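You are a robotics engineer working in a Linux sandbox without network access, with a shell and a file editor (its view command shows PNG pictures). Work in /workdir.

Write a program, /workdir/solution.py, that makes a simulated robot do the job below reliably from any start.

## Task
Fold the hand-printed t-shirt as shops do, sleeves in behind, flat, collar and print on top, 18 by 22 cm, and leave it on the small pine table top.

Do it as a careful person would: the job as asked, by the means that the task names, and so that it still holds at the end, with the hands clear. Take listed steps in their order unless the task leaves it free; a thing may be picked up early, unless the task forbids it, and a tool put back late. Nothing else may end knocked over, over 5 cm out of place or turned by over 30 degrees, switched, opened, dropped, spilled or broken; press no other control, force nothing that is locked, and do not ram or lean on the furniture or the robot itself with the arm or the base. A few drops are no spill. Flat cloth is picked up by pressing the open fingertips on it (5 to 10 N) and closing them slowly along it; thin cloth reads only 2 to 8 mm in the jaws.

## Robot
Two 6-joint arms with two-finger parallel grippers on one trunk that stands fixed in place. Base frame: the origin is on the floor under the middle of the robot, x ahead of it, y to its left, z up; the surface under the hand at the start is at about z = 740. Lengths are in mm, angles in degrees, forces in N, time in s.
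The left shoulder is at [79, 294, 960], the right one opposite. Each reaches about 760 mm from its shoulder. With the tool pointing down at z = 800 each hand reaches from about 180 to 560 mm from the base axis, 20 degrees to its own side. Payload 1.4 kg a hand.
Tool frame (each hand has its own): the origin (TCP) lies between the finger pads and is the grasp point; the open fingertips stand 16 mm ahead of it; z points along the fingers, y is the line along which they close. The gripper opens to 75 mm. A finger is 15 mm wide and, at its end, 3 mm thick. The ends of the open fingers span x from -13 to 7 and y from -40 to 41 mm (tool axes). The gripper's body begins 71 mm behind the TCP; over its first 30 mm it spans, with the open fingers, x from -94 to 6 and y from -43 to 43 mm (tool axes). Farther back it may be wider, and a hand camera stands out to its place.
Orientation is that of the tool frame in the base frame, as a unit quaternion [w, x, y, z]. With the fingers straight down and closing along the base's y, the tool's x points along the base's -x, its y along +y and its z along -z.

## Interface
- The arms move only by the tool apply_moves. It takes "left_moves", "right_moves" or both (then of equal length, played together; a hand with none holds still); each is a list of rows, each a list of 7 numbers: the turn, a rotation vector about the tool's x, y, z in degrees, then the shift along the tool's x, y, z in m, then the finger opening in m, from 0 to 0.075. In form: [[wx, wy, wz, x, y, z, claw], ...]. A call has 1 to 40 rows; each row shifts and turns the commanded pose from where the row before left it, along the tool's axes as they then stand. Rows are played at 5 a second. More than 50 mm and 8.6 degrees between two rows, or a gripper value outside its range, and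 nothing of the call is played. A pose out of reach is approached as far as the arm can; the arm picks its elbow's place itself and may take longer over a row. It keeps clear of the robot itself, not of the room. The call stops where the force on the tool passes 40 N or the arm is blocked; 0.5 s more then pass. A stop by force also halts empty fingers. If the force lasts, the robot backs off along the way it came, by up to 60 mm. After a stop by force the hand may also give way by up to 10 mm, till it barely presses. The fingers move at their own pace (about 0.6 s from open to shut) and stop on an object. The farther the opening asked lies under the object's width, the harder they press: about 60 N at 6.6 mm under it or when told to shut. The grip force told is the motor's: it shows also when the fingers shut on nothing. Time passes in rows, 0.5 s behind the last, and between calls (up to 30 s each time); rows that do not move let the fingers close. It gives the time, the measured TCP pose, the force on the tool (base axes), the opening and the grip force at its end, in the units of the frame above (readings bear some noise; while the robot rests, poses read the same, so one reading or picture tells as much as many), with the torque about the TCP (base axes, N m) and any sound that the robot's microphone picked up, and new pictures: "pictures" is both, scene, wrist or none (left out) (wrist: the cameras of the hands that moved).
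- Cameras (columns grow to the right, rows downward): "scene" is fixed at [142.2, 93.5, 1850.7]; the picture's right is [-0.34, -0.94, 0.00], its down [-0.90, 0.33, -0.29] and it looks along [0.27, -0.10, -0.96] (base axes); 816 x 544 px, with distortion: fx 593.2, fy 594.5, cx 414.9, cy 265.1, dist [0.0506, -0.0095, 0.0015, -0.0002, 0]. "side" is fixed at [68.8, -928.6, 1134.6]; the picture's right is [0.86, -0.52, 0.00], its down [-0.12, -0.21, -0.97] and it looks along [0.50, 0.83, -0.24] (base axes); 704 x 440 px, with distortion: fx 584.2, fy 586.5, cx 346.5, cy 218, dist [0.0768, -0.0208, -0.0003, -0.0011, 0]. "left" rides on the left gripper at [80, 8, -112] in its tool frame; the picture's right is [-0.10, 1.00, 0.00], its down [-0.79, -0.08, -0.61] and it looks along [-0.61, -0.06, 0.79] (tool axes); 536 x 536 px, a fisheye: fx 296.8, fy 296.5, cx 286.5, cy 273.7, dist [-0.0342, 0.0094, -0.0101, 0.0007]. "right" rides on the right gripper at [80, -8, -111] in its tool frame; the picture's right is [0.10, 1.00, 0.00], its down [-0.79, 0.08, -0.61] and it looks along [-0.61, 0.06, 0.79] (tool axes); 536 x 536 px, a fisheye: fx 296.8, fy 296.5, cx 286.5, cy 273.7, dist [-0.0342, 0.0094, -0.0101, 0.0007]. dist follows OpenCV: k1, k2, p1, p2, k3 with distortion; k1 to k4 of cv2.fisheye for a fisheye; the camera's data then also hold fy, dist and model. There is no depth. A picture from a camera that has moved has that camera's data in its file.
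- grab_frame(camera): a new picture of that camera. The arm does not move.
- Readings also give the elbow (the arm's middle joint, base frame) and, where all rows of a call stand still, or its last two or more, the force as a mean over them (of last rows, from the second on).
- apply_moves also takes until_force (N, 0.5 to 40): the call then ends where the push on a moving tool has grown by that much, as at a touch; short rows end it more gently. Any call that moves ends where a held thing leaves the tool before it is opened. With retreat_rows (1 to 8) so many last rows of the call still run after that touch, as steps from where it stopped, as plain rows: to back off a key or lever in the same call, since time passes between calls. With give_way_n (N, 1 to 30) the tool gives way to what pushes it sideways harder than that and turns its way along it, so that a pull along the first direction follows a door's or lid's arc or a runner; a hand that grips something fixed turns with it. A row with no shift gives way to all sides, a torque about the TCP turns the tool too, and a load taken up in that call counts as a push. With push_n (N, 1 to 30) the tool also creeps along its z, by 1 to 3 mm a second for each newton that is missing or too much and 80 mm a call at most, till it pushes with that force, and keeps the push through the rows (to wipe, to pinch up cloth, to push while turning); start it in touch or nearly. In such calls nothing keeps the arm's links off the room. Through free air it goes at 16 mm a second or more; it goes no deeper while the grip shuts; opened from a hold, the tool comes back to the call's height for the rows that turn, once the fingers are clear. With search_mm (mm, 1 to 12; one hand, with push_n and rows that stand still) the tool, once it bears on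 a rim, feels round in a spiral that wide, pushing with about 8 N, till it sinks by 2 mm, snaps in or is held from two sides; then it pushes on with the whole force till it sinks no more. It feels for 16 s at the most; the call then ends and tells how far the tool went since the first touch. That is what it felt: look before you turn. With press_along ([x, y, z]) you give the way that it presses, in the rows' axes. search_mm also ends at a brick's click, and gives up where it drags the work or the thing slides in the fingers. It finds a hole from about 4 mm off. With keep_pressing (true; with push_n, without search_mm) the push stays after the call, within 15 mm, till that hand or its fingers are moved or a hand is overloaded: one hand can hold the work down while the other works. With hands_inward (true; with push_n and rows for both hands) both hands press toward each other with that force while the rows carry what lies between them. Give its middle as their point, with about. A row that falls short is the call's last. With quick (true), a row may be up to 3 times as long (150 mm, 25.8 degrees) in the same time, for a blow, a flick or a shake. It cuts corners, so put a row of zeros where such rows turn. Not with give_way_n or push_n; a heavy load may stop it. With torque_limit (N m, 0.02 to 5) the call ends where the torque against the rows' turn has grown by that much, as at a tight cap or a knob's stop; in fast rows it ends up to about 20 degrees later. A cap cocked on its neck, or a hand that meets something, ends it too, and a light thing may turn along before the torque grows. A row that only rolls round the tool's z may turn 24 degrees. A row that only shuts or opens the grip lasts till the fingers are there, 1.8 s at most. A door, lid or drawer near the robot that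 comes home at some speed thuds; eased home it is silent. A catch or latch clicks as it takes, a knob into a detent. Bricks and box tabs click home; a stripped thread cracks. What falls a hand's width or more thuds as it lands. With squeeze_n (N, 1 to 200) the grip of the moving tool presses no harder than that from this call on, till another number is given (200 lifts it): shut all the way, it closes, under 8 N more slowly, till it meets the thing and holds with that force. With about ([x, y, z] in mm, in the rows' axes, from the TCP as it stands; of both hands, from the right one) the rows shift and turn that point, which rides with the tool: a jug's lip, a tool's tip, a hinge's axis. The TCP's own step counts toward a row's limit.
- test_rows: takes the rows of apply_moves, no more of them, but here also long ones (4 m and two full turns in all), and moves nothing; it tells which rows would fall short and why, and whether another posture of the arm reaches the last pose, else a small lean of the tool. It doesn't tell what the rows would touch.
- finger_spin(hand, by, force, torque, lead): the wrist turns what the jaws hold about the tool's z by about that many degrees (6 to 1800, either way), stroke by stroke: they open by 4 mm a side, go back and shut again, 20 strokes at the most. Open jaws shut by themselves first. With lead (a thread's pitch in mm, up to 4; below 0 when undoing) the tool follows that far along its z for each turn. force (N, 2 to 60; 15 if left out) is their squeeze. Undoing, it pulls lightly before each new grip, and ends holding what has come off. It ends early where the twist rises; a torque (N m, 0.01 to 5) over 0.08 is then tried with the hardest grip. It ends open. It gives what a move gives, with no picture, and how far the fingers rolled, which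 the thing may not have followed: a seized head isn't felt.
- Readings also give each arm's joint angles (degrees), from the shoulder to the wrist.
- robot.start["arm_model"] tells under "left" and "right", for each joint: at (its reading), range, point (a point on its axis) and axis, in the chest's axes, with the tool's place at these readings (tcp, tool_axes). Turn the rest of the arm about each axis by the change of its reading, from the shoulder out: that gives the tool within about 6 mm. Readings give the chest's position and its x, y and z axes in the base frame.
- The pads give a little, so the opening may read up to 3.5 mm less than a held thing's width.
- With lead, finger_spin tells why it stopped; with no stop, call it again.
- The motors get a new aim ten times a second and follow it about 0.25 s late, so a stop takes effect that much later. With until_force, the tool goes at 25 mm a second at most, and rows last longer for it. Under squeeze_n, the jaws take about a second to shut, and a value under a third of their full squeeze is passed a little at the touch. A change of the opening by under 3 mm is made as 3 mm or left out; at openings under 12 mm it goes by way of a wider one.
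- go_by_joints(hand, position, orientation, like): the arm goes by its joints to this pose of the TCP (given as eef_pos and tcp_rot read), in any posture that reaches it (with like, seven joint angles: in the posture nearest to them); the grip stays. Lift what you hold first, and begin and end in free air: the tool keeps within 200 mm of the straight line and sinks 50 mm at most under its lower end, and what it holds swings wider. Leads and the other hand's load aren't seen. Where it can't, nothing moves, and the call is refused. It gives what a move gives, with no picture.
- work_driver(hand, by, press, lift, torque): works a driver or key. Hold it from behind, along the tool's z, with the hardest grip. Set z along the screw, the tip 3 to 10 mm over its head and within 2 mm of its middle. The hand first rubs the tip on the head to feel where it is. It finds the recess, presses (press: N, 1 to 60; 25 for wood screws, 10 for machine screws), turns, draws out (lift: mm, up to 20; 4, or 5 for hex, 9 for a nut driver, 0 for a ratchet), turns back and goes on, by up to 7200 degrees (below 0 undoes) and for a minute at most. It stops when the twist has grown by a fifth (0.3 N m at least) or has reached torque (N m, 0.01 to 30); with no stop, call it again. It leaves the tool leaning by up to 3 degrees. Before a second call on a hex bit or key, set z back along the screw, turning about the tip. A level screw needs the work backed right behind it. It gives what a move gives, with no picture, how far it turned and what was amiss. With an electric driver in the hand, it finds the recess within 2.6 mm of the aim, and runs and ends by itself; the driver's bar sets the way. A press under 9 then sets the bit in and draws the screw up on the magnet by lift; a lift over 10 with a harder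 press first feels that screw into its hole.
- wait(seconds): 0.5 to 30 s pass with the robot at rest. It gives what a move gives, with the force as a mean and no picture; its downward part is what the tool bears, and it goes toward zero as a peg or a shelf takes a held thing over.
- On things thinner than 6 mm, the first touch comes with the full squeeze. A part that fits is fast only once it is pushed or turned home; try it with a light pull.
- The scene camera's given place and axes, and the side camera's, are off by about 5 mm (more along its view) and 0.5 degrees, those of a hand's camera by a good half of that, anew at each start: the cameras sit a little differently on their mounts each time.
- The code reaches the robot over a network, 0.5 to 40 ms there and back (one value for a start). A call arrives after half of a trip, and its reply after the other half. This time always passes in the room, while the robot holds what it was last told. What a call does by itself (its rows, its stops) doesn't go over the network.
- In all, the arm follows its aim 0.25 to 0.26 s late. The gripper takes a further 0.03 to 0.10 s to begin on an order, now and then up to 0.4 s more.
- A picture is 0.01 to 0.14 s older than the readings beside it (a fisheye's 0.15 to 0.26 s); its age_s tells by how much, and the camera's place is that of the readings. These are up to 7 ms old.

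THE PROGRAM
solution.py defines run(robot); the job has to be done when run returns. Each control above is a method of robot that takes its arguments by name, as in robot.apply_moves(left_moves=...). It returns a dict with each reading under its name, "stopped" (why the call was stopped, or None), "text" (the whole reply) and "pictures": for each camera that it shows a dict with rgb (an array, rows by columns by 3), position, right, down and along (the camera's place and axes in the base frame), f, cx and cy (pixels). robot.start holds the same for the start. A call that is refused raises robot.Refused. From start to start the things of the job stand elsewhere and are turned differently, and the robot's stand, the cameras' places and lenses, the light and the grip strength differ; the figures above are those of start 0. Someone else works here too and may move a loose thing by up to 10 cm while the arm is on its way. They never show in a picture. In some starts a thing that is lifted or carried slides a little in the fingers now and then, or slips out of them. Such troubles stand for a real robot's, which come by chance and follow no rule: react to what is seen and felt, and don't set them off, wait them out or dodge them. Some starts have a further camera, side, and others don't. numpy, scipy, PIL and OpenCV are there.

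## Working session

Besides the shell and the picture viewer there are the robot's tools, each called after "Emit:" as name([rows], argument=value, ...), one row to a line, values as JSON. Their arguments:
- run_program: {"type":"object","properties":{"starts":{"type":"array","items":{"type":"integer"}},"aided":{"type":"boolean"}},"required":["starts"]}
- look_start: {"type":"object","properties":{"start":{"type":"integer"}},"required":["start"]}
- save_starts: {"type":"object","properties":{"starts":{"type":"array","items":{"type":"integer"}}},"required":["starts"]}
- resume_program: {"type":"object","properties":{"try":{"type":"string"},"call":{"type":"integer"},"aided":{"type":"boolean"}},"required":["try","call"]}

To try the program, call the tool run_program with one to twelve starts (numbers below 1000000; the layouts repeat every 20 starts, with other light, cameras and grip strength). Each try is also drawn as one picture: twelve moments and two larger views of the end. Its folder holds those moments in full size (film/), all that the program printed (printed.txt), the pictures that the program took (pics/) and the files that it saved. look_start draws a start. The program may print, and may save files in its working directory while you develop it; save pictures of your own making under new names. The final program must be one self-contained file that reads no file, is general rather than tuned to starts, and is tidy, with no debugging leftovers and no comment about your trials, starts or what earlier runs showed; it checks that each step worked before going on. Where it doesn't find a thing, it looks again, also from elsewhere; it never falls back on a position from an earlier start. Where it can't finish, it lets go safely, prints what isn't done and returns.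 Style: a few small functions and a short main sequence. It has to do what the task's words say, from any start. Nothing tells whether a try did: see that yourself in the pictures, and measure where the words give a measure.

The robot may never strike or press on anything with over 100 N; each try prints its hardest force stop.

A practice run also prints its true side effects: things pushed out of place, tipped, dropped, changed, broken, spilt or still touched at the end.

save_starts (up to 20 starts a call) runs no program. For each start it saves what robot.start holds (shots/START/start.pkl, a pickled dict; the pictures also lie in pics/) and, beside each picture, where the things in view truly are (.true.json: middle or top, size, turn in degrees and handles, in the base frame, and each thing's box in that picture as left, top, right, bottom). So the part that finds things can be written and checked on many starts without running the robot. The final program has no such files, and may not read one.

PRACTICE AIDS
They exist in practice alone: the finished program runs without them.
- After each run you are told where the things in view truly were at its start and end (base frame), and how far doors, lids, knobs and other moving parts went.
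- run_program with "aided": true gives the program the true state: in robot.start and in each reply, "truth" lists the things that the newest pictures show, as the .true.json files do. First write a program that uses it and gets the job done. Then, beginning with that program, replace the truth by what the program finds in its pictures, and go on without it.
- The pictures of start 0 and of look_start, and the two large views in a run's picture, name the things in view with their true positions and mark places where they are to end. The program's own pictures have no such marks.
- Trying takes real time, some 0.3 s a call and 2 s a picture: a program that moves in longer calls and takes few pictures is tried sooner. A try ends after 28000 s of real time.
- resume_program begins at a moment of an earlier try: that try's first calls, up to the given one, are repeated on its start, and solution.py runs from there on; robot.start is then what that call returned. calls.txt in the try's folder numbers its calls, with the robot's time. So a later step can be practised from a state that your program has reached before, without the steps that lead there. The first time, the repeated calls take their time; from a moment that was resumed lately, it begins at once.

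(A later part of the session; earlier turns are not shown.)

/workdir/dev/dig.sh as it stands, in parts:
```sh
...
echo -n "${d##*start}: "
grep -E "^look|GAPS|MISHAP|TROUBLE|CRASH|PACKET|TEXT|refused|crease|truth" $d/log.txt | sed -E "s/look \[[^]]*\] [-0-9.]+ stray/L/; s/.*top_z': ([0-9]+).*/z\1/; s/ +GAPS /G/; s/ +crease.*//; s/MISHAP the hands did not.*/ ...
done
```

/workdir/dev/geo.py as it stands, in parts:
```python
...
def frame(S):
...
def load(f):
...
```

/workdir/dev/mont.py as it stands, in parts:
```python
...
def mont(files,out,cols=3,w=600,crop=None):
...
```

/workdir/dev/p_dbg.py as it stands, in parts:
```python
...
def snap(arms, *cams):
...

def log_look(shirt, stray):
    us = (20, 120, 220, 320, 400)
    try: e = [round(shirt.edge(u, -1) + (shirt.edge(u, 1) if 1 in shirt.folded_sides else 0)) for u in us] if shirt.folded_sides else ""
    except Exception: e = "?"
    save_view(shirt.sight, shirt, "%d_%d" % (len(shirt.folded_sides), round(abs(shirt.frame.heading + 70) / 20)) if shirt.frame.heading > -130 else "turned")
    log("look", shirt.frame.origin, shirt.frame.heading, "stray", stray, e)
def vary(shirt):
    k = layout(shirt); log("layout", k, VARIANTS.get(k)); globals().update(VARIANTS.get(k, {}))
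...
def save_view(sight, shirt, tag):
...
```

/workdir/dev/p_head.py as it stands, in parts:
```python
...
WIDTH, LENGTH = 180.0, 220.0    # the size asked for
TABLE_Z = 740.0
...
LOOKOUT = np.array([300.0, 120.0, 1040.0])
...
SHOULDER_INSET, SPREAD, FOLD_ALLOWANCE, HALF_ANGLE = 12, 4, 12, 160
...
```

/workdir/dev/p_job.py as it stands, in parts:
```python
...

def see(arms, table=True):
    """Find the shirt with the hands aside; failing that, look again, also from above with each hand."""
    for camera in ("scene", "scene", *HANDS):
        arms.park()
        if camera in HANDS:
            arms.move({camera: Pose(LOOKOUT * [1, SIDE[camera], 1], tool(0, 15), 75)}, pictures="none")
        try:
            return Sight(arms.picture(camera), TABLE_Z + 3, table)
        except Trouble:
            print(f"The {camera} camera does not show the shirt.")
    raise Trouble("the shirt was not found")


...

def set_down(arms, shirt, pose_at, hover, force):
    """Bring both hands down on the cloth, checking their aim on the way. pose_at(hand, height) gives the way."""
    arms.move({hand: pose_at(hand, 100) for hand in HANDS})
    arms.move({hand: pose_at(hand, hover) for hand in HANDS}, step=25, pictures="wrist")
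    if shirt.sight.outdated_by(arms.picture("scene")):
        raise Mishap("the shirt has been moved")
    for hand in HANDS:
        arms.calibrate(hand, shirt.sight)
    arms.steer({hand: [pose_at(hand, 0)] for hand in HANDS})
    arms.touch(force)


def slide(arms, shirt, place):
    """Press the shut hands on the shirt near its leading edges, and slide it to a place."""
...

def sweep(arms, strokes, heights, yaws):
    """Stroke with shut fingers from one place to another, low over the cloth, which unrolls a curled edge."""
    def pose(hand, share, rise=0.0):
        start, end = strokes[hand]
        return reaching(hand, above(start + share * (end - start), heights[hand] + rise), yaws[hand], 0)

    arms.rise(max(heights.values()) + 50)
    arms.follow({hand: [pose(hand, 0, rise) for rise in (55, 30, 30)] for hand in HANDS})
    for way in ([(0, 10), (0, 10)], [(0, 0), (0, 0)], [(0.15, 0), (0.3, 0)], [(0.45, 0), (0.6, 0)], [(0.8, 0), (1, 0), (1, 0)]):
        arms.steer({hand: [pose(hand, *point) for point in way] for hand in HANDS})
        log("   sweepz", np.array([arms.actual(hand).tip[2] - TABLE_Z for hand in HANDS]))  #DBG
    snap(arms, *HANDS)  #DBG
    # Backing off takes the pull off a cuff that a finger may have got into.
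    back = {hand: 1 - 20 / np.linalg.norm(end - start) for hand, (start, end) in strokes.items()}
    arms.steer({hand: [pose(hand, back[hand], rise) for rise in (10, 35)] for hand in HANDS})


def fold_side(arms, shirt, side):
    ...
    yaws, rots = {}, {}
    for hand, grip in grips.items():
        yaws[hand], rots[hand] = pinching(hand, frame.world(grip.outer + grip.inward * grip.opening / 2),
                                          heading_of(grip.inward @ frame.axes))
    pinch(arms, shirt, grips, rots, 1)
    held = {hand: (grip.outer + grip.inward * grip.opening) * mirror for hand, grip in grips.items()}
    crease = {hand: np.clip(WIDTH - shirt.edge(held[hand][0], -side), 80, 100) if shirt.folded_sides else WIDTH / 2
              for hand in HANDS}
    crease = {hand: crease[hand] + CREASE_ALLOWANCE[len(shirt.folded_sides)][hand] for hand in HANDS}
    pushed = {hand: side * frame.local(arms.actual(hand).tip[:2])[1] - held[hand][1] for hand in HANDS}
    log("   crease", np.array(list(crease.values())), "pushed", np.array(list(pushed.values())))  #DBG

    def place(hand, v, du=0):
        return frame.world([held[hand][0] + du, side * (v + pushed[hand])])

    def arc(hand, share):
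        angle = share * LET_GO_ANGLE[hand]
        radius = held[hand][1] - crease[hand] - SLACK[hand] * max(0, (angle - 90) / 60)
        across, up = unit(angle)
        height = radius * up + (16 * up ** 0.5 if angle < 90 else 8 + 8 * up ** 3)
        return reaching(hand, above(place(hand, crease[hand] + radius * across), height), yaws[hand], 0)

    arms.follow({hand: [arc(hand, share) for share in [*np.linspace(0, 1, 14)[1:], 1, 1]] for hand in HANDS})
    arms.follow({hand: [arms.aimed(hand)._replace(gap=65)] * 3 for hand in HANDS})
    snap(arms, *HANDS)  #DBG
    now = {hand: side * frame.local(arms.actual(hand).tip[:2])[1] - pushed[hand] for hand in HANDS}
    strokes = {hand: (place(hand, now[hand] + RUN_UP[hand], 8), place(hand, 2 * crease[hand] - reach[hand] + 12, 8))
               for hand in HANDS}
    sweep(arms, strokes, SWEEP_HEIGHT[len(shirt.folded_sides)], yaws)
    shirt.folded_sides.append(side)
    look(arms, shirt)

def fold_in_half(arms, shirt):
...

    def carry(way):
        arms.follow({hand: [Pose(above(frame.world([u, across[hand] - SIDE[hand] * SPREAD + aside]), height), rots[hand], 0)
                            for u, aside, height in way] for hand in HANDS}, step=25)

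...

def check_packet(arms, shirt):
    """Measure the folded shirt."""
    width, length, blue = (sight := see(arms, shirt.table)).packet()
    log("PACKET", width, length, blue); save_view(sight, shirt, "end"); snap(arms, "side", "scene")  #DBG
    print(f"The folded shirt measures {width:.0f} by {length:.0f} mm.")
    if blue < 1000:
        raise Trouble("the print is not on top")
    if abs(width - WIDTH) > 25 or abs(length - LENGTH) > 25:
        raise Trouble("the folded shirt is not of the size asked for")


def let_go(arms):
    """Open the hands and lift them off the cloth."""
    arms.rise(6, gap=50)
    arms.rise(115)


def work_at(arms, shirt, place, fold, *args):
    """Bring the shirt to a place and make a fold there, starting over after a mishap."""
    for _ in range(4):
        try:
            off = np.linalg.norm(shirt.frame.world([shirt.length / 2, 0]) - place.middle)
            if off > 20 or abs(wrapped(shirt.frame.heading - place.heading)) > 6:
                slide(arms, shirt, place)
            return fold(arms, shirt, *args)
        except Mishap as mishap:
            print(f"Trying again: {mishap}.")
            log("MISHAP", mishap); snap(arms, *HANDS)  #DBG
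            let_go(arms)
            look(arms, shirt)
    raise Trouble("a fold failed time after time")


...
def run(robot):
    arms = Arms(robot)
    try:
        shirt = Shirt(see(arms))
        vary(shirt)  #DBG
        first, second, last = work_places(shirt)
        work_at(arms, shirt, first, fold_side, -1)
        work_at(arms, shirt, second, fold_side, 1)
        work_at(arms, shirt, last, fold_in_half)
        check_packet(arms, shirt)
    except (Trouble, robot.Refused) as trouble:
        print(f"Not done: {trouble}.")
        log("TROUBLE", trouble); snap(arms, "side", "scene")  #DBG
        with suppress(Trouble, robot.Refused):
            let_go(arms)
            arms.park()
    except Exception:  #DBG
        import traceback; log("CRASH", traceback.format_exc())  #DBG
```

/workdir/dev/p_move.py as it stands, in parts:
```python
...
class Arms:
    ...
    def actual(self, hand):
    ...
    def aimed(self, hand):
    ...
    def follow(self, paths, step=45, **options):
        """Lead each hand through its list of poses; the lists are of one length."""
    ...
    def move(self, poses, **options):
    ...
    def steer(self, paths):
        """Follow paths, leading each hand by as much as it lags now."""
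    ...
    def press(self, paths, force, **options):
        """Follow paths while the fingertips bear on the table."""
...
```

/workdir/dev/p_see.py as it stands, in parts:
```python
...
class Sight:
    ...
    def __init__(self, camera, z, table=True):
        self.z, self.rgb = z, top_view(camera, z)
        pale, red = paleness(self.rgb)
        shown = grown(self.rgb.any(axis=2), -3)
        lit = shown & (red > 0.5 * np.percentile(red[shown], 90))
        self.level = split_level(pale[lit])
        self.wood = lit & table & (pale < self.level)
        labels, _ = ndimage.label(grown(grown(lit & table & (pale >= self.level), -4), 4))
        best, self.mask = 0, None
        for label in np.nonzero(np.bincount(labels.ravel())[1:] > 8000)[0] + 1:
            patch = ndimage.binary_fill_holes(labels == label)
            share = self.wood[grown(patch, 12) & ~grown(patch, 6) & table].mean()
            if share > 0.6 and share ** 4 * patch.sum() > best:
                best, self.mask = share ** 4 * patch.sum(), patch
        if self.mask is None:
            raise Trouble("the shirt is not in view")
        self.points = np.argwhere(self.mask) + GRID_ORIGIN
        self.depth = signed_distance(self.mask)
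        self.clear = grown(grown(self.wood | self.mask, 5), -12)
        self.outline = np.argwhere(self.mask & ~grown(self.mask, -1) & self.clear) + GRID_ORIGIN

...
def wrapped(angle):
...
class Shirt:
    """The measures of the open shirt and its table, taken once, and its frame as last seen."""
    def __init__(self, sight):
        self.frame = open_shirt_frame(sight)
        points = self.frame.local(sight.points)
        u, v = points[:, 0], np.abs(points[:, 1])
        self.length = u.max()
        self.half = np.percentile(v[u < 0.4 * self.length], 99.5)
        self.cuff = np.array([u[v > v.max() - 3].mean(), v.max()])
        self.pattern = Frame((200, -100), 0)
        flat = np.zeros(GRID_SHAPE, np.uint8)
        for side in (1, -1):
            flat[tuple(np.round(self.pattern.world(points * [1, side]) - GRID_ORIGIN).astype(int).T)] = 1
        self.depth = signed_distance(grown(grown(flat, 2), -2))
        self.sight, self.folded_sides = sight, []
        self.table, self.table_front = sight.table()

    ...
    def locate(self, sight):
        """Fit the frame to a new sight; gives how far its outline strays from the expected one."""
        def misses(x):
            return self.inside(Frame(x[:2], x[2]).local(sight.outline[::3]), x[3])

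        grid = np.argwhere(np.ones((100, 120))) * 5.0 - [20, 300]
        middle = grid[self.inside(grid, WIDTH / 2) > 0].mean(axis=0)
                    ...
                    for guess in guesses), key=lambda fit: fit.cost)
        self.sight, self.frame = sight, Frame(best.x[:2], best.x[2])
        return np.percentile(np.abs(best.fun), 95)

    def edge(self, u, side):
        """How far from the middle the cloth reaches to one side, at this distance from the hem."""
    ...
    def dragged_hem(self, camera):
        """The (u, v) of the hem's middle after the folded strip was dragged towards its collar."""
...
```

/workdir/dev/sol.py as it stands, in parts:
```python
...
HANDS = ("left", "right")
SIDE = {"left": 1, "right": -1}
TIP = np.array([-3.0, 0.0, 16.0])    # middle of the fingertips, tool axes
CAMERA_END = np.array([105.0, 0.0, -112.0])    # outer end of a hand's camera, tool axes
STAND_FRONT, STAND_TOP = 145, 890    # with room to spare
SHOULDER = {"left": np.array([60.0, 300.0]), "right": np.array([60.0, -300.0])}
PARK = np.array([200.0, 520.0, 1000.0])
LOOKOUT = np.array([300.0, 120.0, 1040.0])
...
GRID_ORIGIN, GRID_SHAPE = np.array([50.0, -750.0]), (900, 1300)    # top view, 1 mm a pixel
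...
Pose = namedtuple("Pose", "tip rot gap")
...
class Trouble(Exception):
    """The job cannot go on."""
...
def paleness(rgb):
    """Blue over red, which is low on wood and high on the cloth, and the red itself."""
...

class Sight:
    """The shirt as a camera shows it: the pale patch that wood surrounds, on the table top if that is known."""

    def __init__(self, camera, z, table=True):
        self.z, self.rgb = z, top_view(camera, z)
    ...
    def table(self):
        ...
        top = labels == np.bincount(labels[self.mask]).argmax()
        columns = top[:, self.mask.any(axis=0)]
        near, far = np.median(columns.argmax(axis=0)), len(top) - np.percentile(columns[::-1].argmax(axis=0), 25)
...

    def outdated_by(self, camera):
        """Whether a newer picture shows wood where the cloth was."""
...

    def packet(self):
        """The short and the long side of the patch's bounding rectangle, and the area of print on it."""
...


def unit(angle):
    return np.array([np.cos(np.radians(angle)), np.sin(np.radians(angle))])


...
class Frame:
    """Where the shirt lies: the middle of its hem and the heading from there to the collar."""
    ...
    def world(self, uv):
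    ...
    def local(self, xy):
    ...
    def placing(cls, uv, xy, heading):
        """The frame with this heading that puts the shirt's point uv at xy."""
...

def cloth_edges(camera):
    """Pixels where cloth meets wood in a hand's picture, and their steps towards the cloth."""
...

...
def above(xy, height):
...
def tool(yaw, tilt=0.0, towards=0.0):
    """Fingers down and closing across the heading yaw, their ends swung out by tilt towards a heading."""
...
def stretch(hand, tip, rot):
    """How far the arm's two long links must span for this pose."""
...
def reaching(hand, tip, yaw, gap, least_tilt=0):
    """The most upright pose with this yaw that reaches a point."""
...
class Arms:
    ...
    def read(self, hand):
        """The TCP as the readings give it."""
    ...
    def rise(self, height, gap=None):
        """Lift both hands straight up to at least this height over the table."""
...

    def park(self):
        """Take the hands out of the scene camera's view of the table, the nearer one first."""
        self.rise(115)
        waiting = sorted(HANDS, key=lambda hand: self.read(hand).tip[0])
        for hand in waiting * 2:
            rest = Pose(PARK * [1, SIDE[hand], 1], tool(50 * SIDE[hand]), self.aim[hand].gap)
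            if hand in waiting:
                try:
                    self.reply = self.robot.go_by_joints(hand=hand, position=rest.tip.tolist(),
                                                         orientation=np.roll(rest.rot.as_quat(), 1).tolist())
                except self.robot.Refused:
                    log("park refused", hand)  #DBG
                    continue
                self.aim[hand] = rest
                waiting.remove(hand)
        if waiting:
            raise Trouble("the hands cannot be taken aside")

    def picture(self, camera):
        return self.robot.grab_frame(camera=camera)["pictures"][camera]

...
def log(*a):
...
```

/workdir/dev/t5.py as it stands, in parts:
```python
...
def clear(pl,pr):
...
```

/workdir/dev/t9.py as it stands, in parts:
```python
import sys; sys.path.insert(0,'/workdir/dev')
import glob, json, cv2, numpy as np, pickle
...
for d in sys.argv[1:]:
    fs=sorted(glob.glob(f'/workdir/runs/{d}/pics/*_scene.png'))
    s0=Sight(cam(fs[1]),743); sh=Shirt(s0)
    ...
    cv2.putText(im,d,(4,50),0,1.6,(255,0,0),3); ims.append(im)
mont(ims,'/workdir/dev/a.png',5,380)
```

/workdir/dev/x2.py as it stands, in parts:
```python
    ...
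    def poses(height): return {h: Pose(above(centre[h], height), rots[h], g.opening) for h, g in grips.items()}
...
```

```bash
cd /workdir; cp -r dev dev_bak015; python3 - <<'E'
import re
def sub(f,a,b):
    s=open(f).read(); assert s.count(a)==1,(f,a,s.count(a)); open(f,'w').write(s.replace(a,b))
M='dev/p_move.py'; S='dev/p_see.py'; J='dev/p_job.py'; H='dev/p_head.py'
s=open(M).read(); i=s.index('    def park(self):'); j=s.index('    def picture(self')
s=s[:i]+'''    def park(self):
        """Take the hands out of the scene camera's view of the table, the nearer one first."""
        self.rise(115)
        waiting = sorted(HANDS, key=lambda hand: self.read(hand).tip[0])
        for hand in waiting * 3:
            rest = Pose(PARK * [1, SIDE[hand], 1], tool(50 * SIDE[hand]), self.aim[hand].gap)
            if hand in waiting:
                with suppress(self.robot.Refused):
                    self.reply = self.robot.go_by_joints(hand=hand, position=rest.tip.tolist(),
                                                         orientation=np.roll(rest.rot.as_quat(), 1).tolist())
                if np.linalg.norm(self.read(hand).tip - rest.tip) < 40:
                    waiting.remove(hand)
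                else:
                    log("park failed", hand, self.reply["stopped"], self.reply["text"][:300])  #DBG
                    rest = self.read(hand)._replace(gap=rest.gap)
                self.aim[hand] = rest
        if waiting:
            raise Trouble("the hands cannot be taken aside")

'''+s[j:]
open(M,'w').write(s)

s=open(S).read(); i=s.index('        columns = top[:, self.mask.any(axis=0)]'); j=s.index('    def outdated_by')
s=s[:i]+'''        near, far = extent(top[:, self.mask.any(axis=0)])
        right, left = extent(top[self.mask.any(axis=1)].T)
        top[:], top[min(near + 3, int(OVERHANG_X - GRID_ORIGIN[0])):far - 3, right + 3:left - 3] = False, True
        return top, near + GRID_ORIGIN[0]

'''+s[j:]
i=s.index('    def packet(self):'); j=s.index('def unit(angle)')
s=s[:i].rstrip()+'\n\n\n'+s[j:]
s=s.replace('''class Sight:
''','''def extent(mask):
    """The rows at which a mask's columns mostly begin and end."""
    return int(np.median(mask.argmax(axis=0))), len(mask) - int(np.percentile(mask[::-1].argmax(axis=0), 25))


class Sight:
''')
s=s.replace('''def cloth_edges(camera):''','''class Packet:
    """The folded shirt: its frame, its size, and how far from the fold its print shows."""

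    def __init__(self, sight, heading):
        middle, _, angle = cv2.minAreaRect(sight.points.astype(np.float32))
        heading += (angle - heading + 45) % 90 - 45
        self.length, self.width = np.ptp(Frame(middle, heading).local(sight.points), axis=0)
        self.frame = Frame.placing([self.length / 2, 0], middle, heading)
        pale = paleness(sight.rgb)[0][sight.mask]
        blue = self.frame.local(sight.points[pale > 1.3 * np.median(pale)])
        self.print_reach = self.length - np.percentile(blue[:, 0], 1) if len(blue) > 1000 else 0


def cloth_edges(camera):''')
open(S,'w').write(s)
sub(H,'STAND_FRONT, STAND_TOP = 145, 890    # with room to spare\n','STAND_FRONT, STAND_TOP = 145, 890    # with room to spare\nOVERHANG_X = 220    # cloth is looked for from here on, even if the table begins farther off\n')
E
cat > dev/t8.py <<'E'
import sys; sys.path.insert(0,'/workdir/dev')
import glob, json, cv2, numpy as np, pickle
from mont import mont
from sol import *
def cam(f):
    c=json.load(open(f[:-4]+'.json')); c={k:(np.array(v) if isinstance(v,list) else v) for k,v in c.items()}; c['rgb']=cv2.imread(f)[...,::-1].copy(); return c
ims=[]
args=sys.argv[1:]; idx=-1
if args[0].lstrip('-').isdigit() and args[0][0]=='-': idx=int(args.pop(0))
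if len(args)==1 and '_' not in args[0]: args=sorted([d.split('/')[-1] for d in glob.glob(f'/workdir/runs/{args[0]}_*')],key=lambda d:int(d.split('start')[1]))
for d in args:
    fs=sorted(glob.glob(f'/workdir/runs/{d}/pics/*_scene.png'))
    table=Sight(cam(fs[1]),743).table()[0]
    try: s=Sight(cam(fs[idx]),743,table)
    except Trouble: continue
    P=Packet(s,-165); F=Frame(P.frame.world([P.length/2,0]),P.frame.heading+180)
    uv=np.moveaxis(np.mgrid[140:-140:-0.5,130:-130:-0.5],0,-1); p=(F.world(uv)-GRID_ORIGIN).astype(np.float32)
    im=cv2.remap(s.rgb[...,::-1].copy(),p[...,1],p[...,0],cv2.INTER_CUBIC)
    g=cv2.GaussianBlur(im,(0,0),10); im=cv2.addWeighted(im,1.8,g,-0.95,0)
    t='%s %.0f x %.0f p%.0f'%(d,P.width,P.length,P.print_reach); print(t,end='; ')
    cv2.putText(im,t,(4,20),0,0.8,(255,0,0),2); ims.append(im)
mont(ims,'/workdir/dev/a.png',6 if len(ims)>10 else 5,300)
E
python3 dev/build.py; python3 dev/t8.py 014_start{14,15,16,17,18} 015_start{9,11,12,13,14,15,16,17,18,19}; L=""; for s in $(seq 0 19); do d=$(ls -d runs/*_start$s | tail -1); L="$L ${d#runs/}"; done; python3 dev/t9.py $L
```

```text
014_start14 193 x 221 p131; 014_start15 207 x 226 p139; 014_start16 198 x 217 p81; 014_start17 194 x 220 p131; 014_start18 189 x 221 p129; 015_start9 190 x 219 p98; 015_start11 222 x 203 p108; 015_start12 192 x 215 p106; 015_start13 195 x 219 p128; 015_start14 185 x 221 p104; 015_start15 194 x 225 p130; 015_start16 195 x 220 p90; 015_start17 200 x 213 p98; 015_start18 198 x 224 p125; 015_start19 193 x 227 p141; 
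```

View /workdir/dev/a.png

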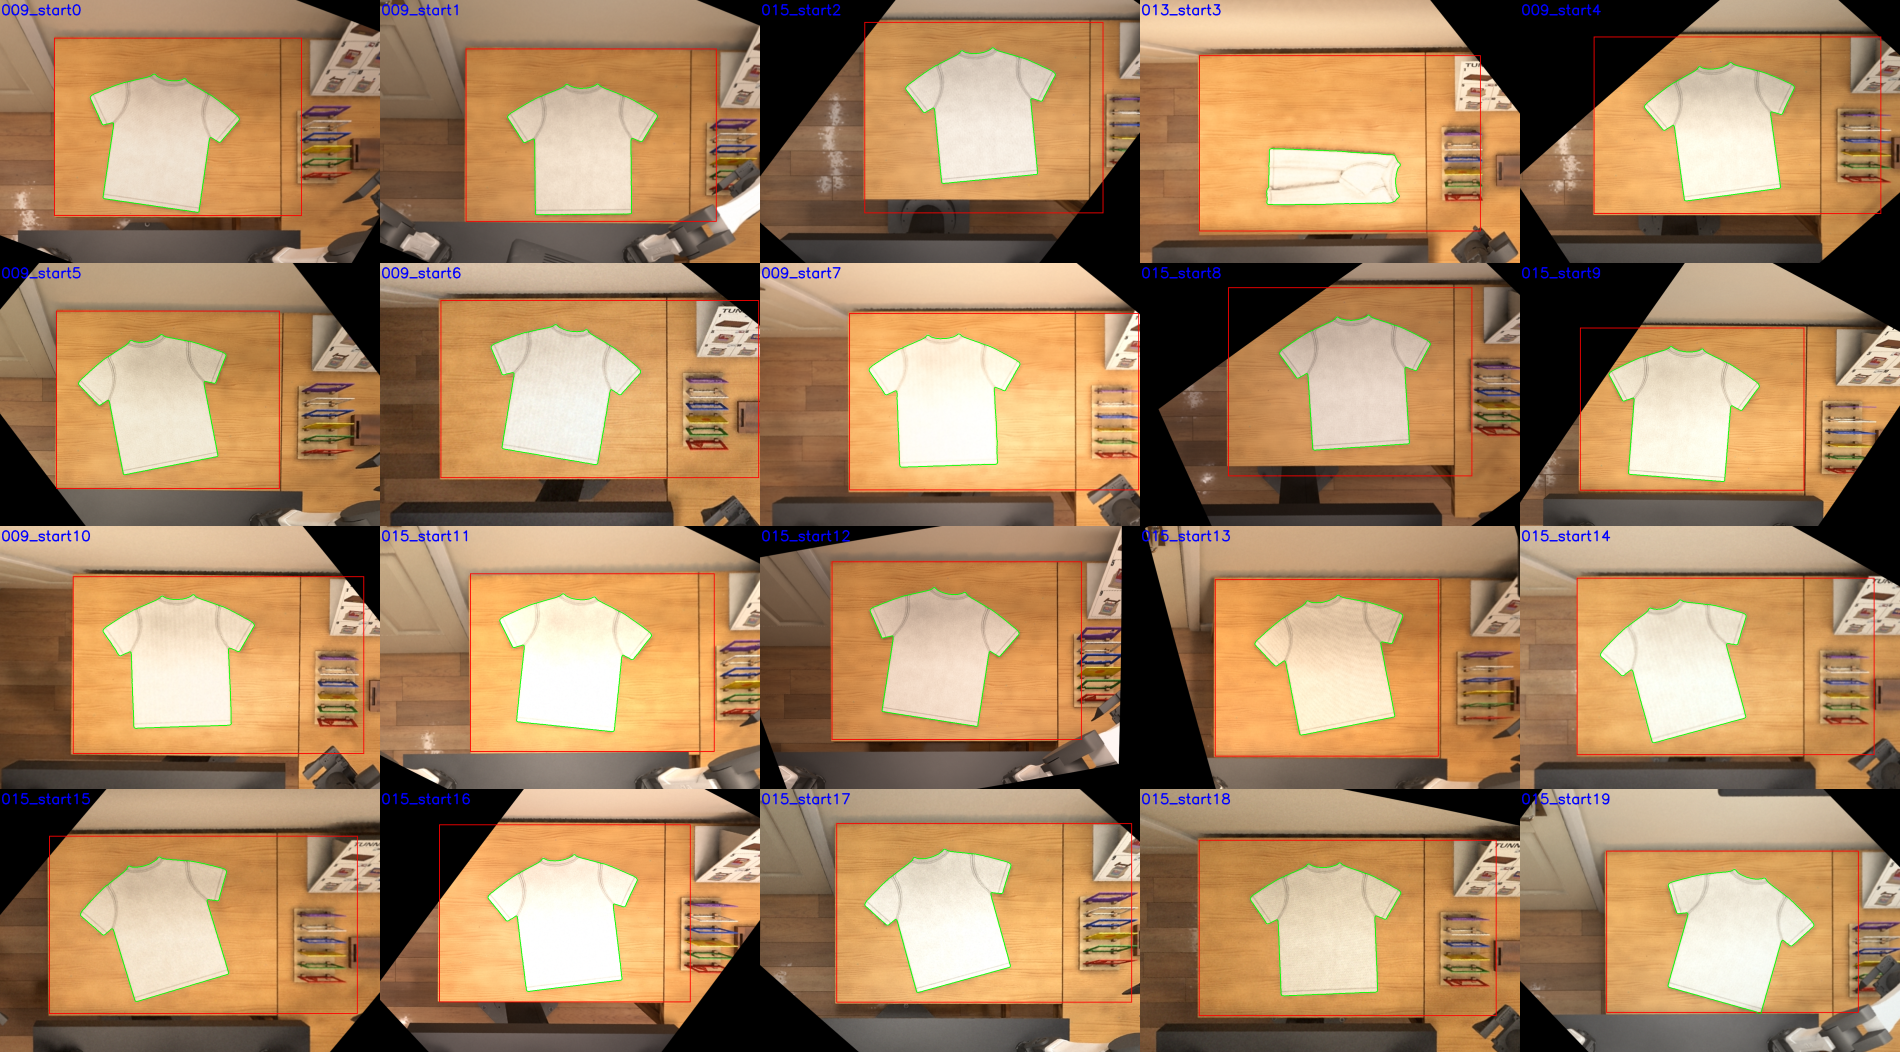

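```bash
cd /workdir; cat > dev/t10.py <<'E'
import sys; sys.path.insert(0,'/workdir/dev')
from t5 import *
for hd,o in ((-163,(530,25)),(-158,(545,40)),(-170,(520,0))):
  F=Frame(o,hd)
  for lean in (15,20):
    for v in (50,60):
      out=[]
      for u in (175,100,10):
        inward={h:hd+90*SIDE[h] for h in HANDS}
        P={h:Pose(above(F.world([u,-SIDE[h]*v]),30),tool(inward[h],lean,inward[h]),0) for h in HANDS}
        c=clear(P['left'],P['right']); out.append('%d%s (%d %d)'%(c[0],'!' if max(c[1:3])>1 else '',*[stretch(h,P[h].tip,P[h].rot) for h in HANDS]))
      print(hd,lean,v,out)
E
python3 dev/t10.py
```

```text
-163 15 50 ['72 (363 368)', '76 (406 439)', '81! (468 527)']
-163 15 60 ['92 (355 365)', '96 (398 438)', '102! (461 525)']
-163 20 50 ['106 (344 362)', '110 (388 435)', '115! (452 523)']
-163 20 60 ['127 (335 360)', '130 (381 433)', '135! (446 522)']
-158 15 50 ['75 (374 391)', '78 (413 465)', '86! (471 553)']
-158 15 60 ['95 (366 390)', '98 (405 464)', '106! (464 553)']
-158 20 50 ['108 (354 388)', '111 (395 462)', '118! (455 551)']
-158 20 60 ['128 (346 387)', '131 (387 462)', '137! (448 551)']
-170 15 50 ['68 (360 344)', '73 (409 413)', '78 (476 498)']
-170 15 60 ['88 (352 340)', '94 (402 410)', '100 (470 496)']
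-170 20 50 ['102 (342 335)', '108 (393 406)', '113 (462 492)']
-170 20 60 ['123 (335 332)', '129 (386 403)', '134 (456 490)']
```

```bash
cd /workdir; cat > dev/t10.py <<'E'
import sys; sys.path.insert(0,'/workdir/dev')
from t5 import *
for hd,o in ((-163,(530,25)),(-158,(545,40)),(-170,(520,0)),(-175,(540,-20))):
  F=Frame(o,hd)
  for lean in (20,28,34):
    for v in (60,):
      out=[]
      for u in (175,100,20):
        inward={h:hd+90*SIDE[h] for h in HANDS}
        P={h:reaching(h,above(F.world([u,-SIDE[h]*v]),30),-62*SIDE[h],0,lean) for h in HANDS}
        c=clear(P['left'],P['right']); out.append('%d%s (%d %d) cam %d'%(c[0],'!' if max(c[1:3])>1 else '',*[stretch(h,P[h].tip,P[h].rot) for h in HANDS],min((P[h].tip+P[h].rot.apply(CAMERA_END-TIP))[2] for h in HANDS)))
      print(hd,lean,v,out)
E
python3 dev/t10.py
```

```text
-163 20 60 ['80 (327 319) cam 855', '77 (366 389) cam 857', '74 (416 466) cam 859']
-163 28 60 ['112 (291 283) cam 834', '104 (330 354) cam 837', '97 (381 430) cam 840']
-163 34 60 ['134 (264 257) cam 818', '125 (304 328) cam 822', '116 (355 404) cam 825']
-158 20 60 ['81 (338 341) cam 855', '78 (373 413) cam 857', '75 (420 486) cam 856']
-158 28 60 ['109 (302 305) cam 835', '103 (338 377) cam 838', '98 (385 455) cam 840']
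-158 34 60 ['132 (276 278) cam 819', '123 (311 351) cam 823', '115 (359 429) cam 825']
-170 20 60 ['80 (323 299) cam 855', '75 (368 365) cam 856', '71 (424 438) cam 859']
-170 28 60 ['114 (287 263) cam 834', '105 (333 329) cam 837', '97 (388 403) cam 840']
-170 34 60 ['135 (261 236) cam 818', '127 (306 303) cam 821', '116 (363 377) cam 825']
-175 20 60 ['78 (342 305) cam 855', '73 (394 370) cam 857', '69 (454 442) cam 858']
-175 28 60 ['112 (306 269) cam 835', '102 (358 334) cam 837', '94 (419 406) cam 840']
-175 34 60 ['135 (280 243) cam 819', '124 (332 308) cam 822', '113 (393 380) cam 824']
```

```bash
cd /workdir; python3 - <<'E'
def sub(f,a,b):
    s=open(f).read(); assert s.count(a)==1,(f,a,s.count(a)); open(f,'w').write(s.replace(a,b))
M='dev/p_move.py'; S='dev/p_see.py'; J='dev/p_job.py'; H='dev/p_head.py'
sub(S,'''            if share > 0.6 and share ** 4 * patch.sum() > best:
                best, self.mask = share ** 4 * patch.sum(), patch
''','''            off = np.linalg.norm(np.argwhere(patch).mean(axis=0) + GRID_ORIGIN - WORK_MIDDLE)
            score = share ** 4 * patch.sum() / (1 + (off / 200) ** 2)
            if share > 0.6 and score > best:
                best, self.mask = score, patch
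''')
sub(H,'OVERHANG_X =','WORK_MIDDLE = np.array([450.0, -70.0])\nOVERHANG_X =')
sub(S,'''        u, v = points[:, 0], np.abs(points[:, 1])
''','''        u, v = points[:, 0], np.abs(points[:, 1])
        if not (350 < u.max() < 550 and 180 < v.max() < 300):
            raise Trouble("no open shirt is in view")
''')
sub(S,'''        """Fit the frame to a new sight; gives how far its outline strays from the expected one."""''','''        """Fit the frame to a new sight, whose outline has to be the expected one."""''')
sub(S,'''        self.sight, self.frame = sight, Frame(best.x[:2], best.x[2])
        return np.percentile(np.abs(best.fun), 95)
''','''        log_look(self, sight, best)  #DBG
        if np.percentile(np.abs(best.fun), 95) > 22 + 6 * len(self.folded_sides):
            raise Trouble("the shirt does not lie flat in the shape it should have")
        self.sight, self.frame = sight, Frame(best.x[:2], best.x[2])
''')
s=open(J).read()
i=s.index('def see(arms'); j=s.index('def set_down')
s=s[:i]+'''def see(arms, read, table=True):
    """Read a sight of the shirt, taken with the hands aside; failing that, look again, also with each hand's camera."""
    for camera in ("scene", "scene", *HANDS):
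        arms.park()
        if camera in HANDS:
            arms.move({camera: Pose(LOOKOUT * [1, SIDE[camera], 1], tool(0, 15), 75)}, pictures="none")
        try:
            return read(Sight(arms.picture(camera), TABLE_Z + 3, table))
        except Trouble as trouble:
            print(f"In the {camera} camera's picture, {trouble}.")
    raise Trouble("the shirt was not found as it should lie")


def look(arms, shirt):
    """See where the shirt lies now."""
    see(arms, shirt.locate, shirt.table)


'''+s[j:]
s=s.replace('''def sweep(arms, strokes, heights, yaws):''','''def lift(arms, paths, **options):
    """Carry the pinched cloth up along paths; should it slip from a hand, the other one puts it back."""
    try:
        arms.follow(paths, **options)
    except Slip:
        arms.move({hand: poses[0] for hand, poses in paths.items()}, step=25)
        raise


def lay(arms, paths, **options):
    """Carry the pinched cloth down to the ends of paths, even if it slips from a hand on the way."""
    with suppress(Slip):
        arms.follow(paths, **options)
    with suppress(Slip):
        arms.follow({hand: [poses[-1]] * 2 for hand, poses in paths.items()}, **options)


def sweep(arms, strokes, heights, yaws, lean=0):''')
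s=s.replace('yaws[hand], 0)\n\n    arms.rise(max(heights','yaws[hand], 0, lean)\n\n    arms.rise(max(heights')
s=s.replace('''    arms.follow({hand: [arc(hand, share) for share in [*np.linspace(0, 1, 14)[1:], 1, 1]] for hand in HANDS})
''','''    shares = np.linspace(0, 1, 14)
    lift(arms, {hand: [arc(hand, share) for share in shares[1:9]] for hand in HANDS})
    lay(arms, {hand: [arc(hand, share) for share in shares[9:]] for hand in HANDS})
''')
i=s.index('    def carry(way):'); j=s.index('def let_go')
s=s[:i]+'''    def paths(way, gap=0):
        return {hand: [Pose(above(frame.world([u, across[hand] - SIDE[hand] * SPREAD + aside]), height), rots[hand], gap)
                       for u, aside, height in way] for hand in HANDS}

    taken = np.mean([frame.local(arms.actual(hand).tip[:2])[0] for hand in HANDS])
    top = taken + frame.world([taken, 0])[0] - 275
    lift(arms, paths([(taken + (top - taken) * share ** 2 - 30 * np.sin(np.pi * share), 0, 230 * share)
                      for share in [*np.linspace(0, 1, 9)[1:], 1, 1]]), step=25)
    snap(arms, "side")  #DBG
    hem, aside = shirt.dragged_hem(arms.picture("scene"))
    log("   hem", frame.world([hem, aside]), aside)  #DBG
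    aside -= np.mean(list(across.values()))
    crease, radius = hem + LENGTH + FOLD_ALLOWANCE, shoulder - 40 - LENGTH
    way = [(crease + (radius - (angle - 90) / 6) * unit(angle)[0], aside, 15 + (radius - 7) * unit(angle)[1])
           for angle in np.linspace(90, HALF_ANGLE, 8)]
    lay(arms, paths(way), step=25)
    snap(arms, "side")  #DBG
    # Going on with the fingers just open tips the collar over, which would else stay curled back.
    arms.follow(paths([way[-1]] * 3, RELEASE_GAP))
    snap(arms, "side")  #DBG
    arms.follow(paths([np.array(way[-1]) + share * np.array(FOLLOW_THROUGH) for share in (0.3, 0.6, 1, 1)], RELEASE_GAP))
    snap(arms, "side")  #DBG


def finish(arms, shirt):
    """Stroke the collar flat if it lies curled over the print, and check the folded shirt."""
    def measure():
        packet = see(arms, lambda sight: Packet(sight, shirt.frame.heading), shirt.table)
        log("PACKET", packet.width, packet.length, packet.print_reach); snap(arms, "side", "scene")  #DBG
        return packet

    packet = measure()
    for height in TOP_SWEEPS:
        if packet.print_reach > PRINT_REACH or not packet.print_reach:
            if not (ALWAYS and height == TOP_SWEEPS[0]):  #DBG
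             break
        strokes = {hand: [packet.frame.world([u, -60 * SIDE[hand]]) for u in (packet.length - 50, 15)] for hand in HANDS}
        sweep(arms, strokes, dict.fromkeys(HANDS, height), {hand: -62 * SIDE[hand] for hand in HANDS}, 32)
        packet = measure()
    pat(arms, packet, measure)  #DBG
    print(f"The folded shirt measures {packet.width:.0f} by {packet.length:.0f} mm.")
    if packet.print_reach < PRINT_REACH:
        raise Trouble("the collar and the print do not lie flat on top")
    if abs(packet.width - WIDTH) > 20 or abs(packet.length - LENGTH) > 20:
        raise Trouble("the folded shirt is not of the size asked for")


'''+s[j:]
s=s.replace("if off > 20 or abs(wrapped(shirt.frame.heading - place.heading)) > 6:\n                slide(arms, shirt, place)\n            return fold(arms, shirt, *args)",
"if off < 40 and abs(wrapped(shirt.frame.heading - place.heading)) < 16:\n                return fold(arms, shirt, *args)\n            slide(arms, shirt, place)")
s=s.replace("for _ in range(4):\n        try:\n            off","for _ in range(6):\n        try:\n            off")
s=s.replace("shirt = Shirt(see(arms))","shirt = see(arms, Shirt)").replace("check_packet(arms, shirt)","finish(arms, shirt)")
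open(J,'w').write(s)
s=open(H).read(); i=s.index('CREASE_ALLOWANCE'); j=s.index('LET_GO_ANGLE')
s=s[:i]+'''CREASE_ALLOWANCE = ({"left": 3, "right": 6}, {"left": -12, "right": -6})
SWEEP_HEIGHT = ({"left": 12, "right": 15}, {"left": 12, "right": 19})
TOP_SWEEPS = (34, 28, 22)
PRINT_REACH = 117
RELEASE_GAP, FOLLOW_THROUGH = 24, (-50, 0, -10)
ALWAYS = PAT = False  #DBG
'''+s[j:]
open(H,'w').write(s)
D='dev/p_dbg.py'; s=open(D).read(); i=s.index('def log_look'); j=s.index('def vary')
s=s[:i]+'''def log_look(shirt, sight, best):
    import copy
    shirt = copy.copy(shirt); shirt.sight, shirt.frame = sight, Frame(best.x[:2], best.x[2]); stray = np.percentile(np.abs(best.fun), 95)
    us = (20, 120, 220, 320, 400)
    try: e = [round(shirt.edge(u, -1) + (shirt.edge(u, 1) if 1 in shirt.folded_sides else 0)) for u in us] if shirt.folded_sides else ""
    except Exception: e = "?"
    save_view(shirt.sight, shirt, "%d_%d" % (len(shirt.folded_sides), round(abs(shirt.frame.heading + 70) / 20)) if shirt.frame.heading > -130 else "turned")
    log("look", shirt.frame.origin, shirt.frame.heading, "stray", stray, e)
def pat(arms, packet, measure):
    if not PAT: return
    for u in (packet.length - 18, 90):
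        def pose(hand, h): return reaching(hand, above(packet.frame.world([u, -68 * SIDE[hand]]), h), -62 * SIDE[hand], 0, 28)
        for h in (100, 50): arms.move({hand: pose(hand, h) for hand in HANDS})
        arms.steer({hand: [pose(hand, 10)] for hand in HANDS})
        for _ in range(2): arms.press({hand: [arms.aimed(hand)] * 4 for hand in HANDS}, 8)
        snap(arms, "side")
        arms.rise(70)
    measure()
'''+s[j:]
open(D,'w').write(s)
V={}
for k,(g,f,al,pt,ts) in {2:(24,(-50,0,-10),0,1,0),8:(24,(-50,0,-10),0,0,0),0:(65,(0,0,0),0,1,0),1:(65,(0,0,0),0,0,(28,22)),16:(65,(0,0,0),0,0,0),12:(65,(0,0,0),0,0,(40,34,28)),
   14:(24,(-50,0,-10),0,1,0),17:(24,(-50,0,-25),1,0,0),9:(24,(-70,0,-20),0,0,0),11:(30,(-70,0,-20),1,0,(28,22)),6:(18,(-60,0,-20),0,1,0),4:(30,(-50,0,-25),1,0,0)}.items():
    V[k]=dict(RELEASE_GAP=g,FOLLOW_THROUGH=f,ALWAYS=al,PAT=pt)
    if ts: V[k]['TOP_SWEEPS']=ts
open('dev/variants.txt','w').write(str(V))
E
python3 dev/build.py; python3 -m pyflakes solution.py 2>/dev/null | head; python3 dev/t8.py 015_start{11,12,13}; sed -i 's/|crease|truth"/|crease|truth|park failed"/' dev/dig.sh; sed -n '/^def work_at/,/^def work_places/p' solution.py
```

```text
015_start11 222 x 203 p108; 015_start12 192 x 215 p106; 015_start13 195 x 219 p128; def work_at(arms, shirt, place, fold, *args):
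    """Bring the shirt to a place and make a fold there, starting over after a mishap."""
    for _ in range(6):
        try:
            off = np.linalg.norm(shirt.frame.world([shirt.length / 2, 0]) - place.middle)
            if off < 40 and abs(wrapped(shirt.frame.heading - place.heading)) < 16:
                return fold(arms, shirt, *args)
            slide(arms, shirt, place)
        except Mishap as mishap:
            print(f"Trying again: {mishap}.")
            log("MISHAP", mishap); snap(arms, *HANDS)  #DBG
            let_go(arms)
            look(arms, shirt)
    raise Trouble("a fold failed time after time")


def work_places(shirt):
```

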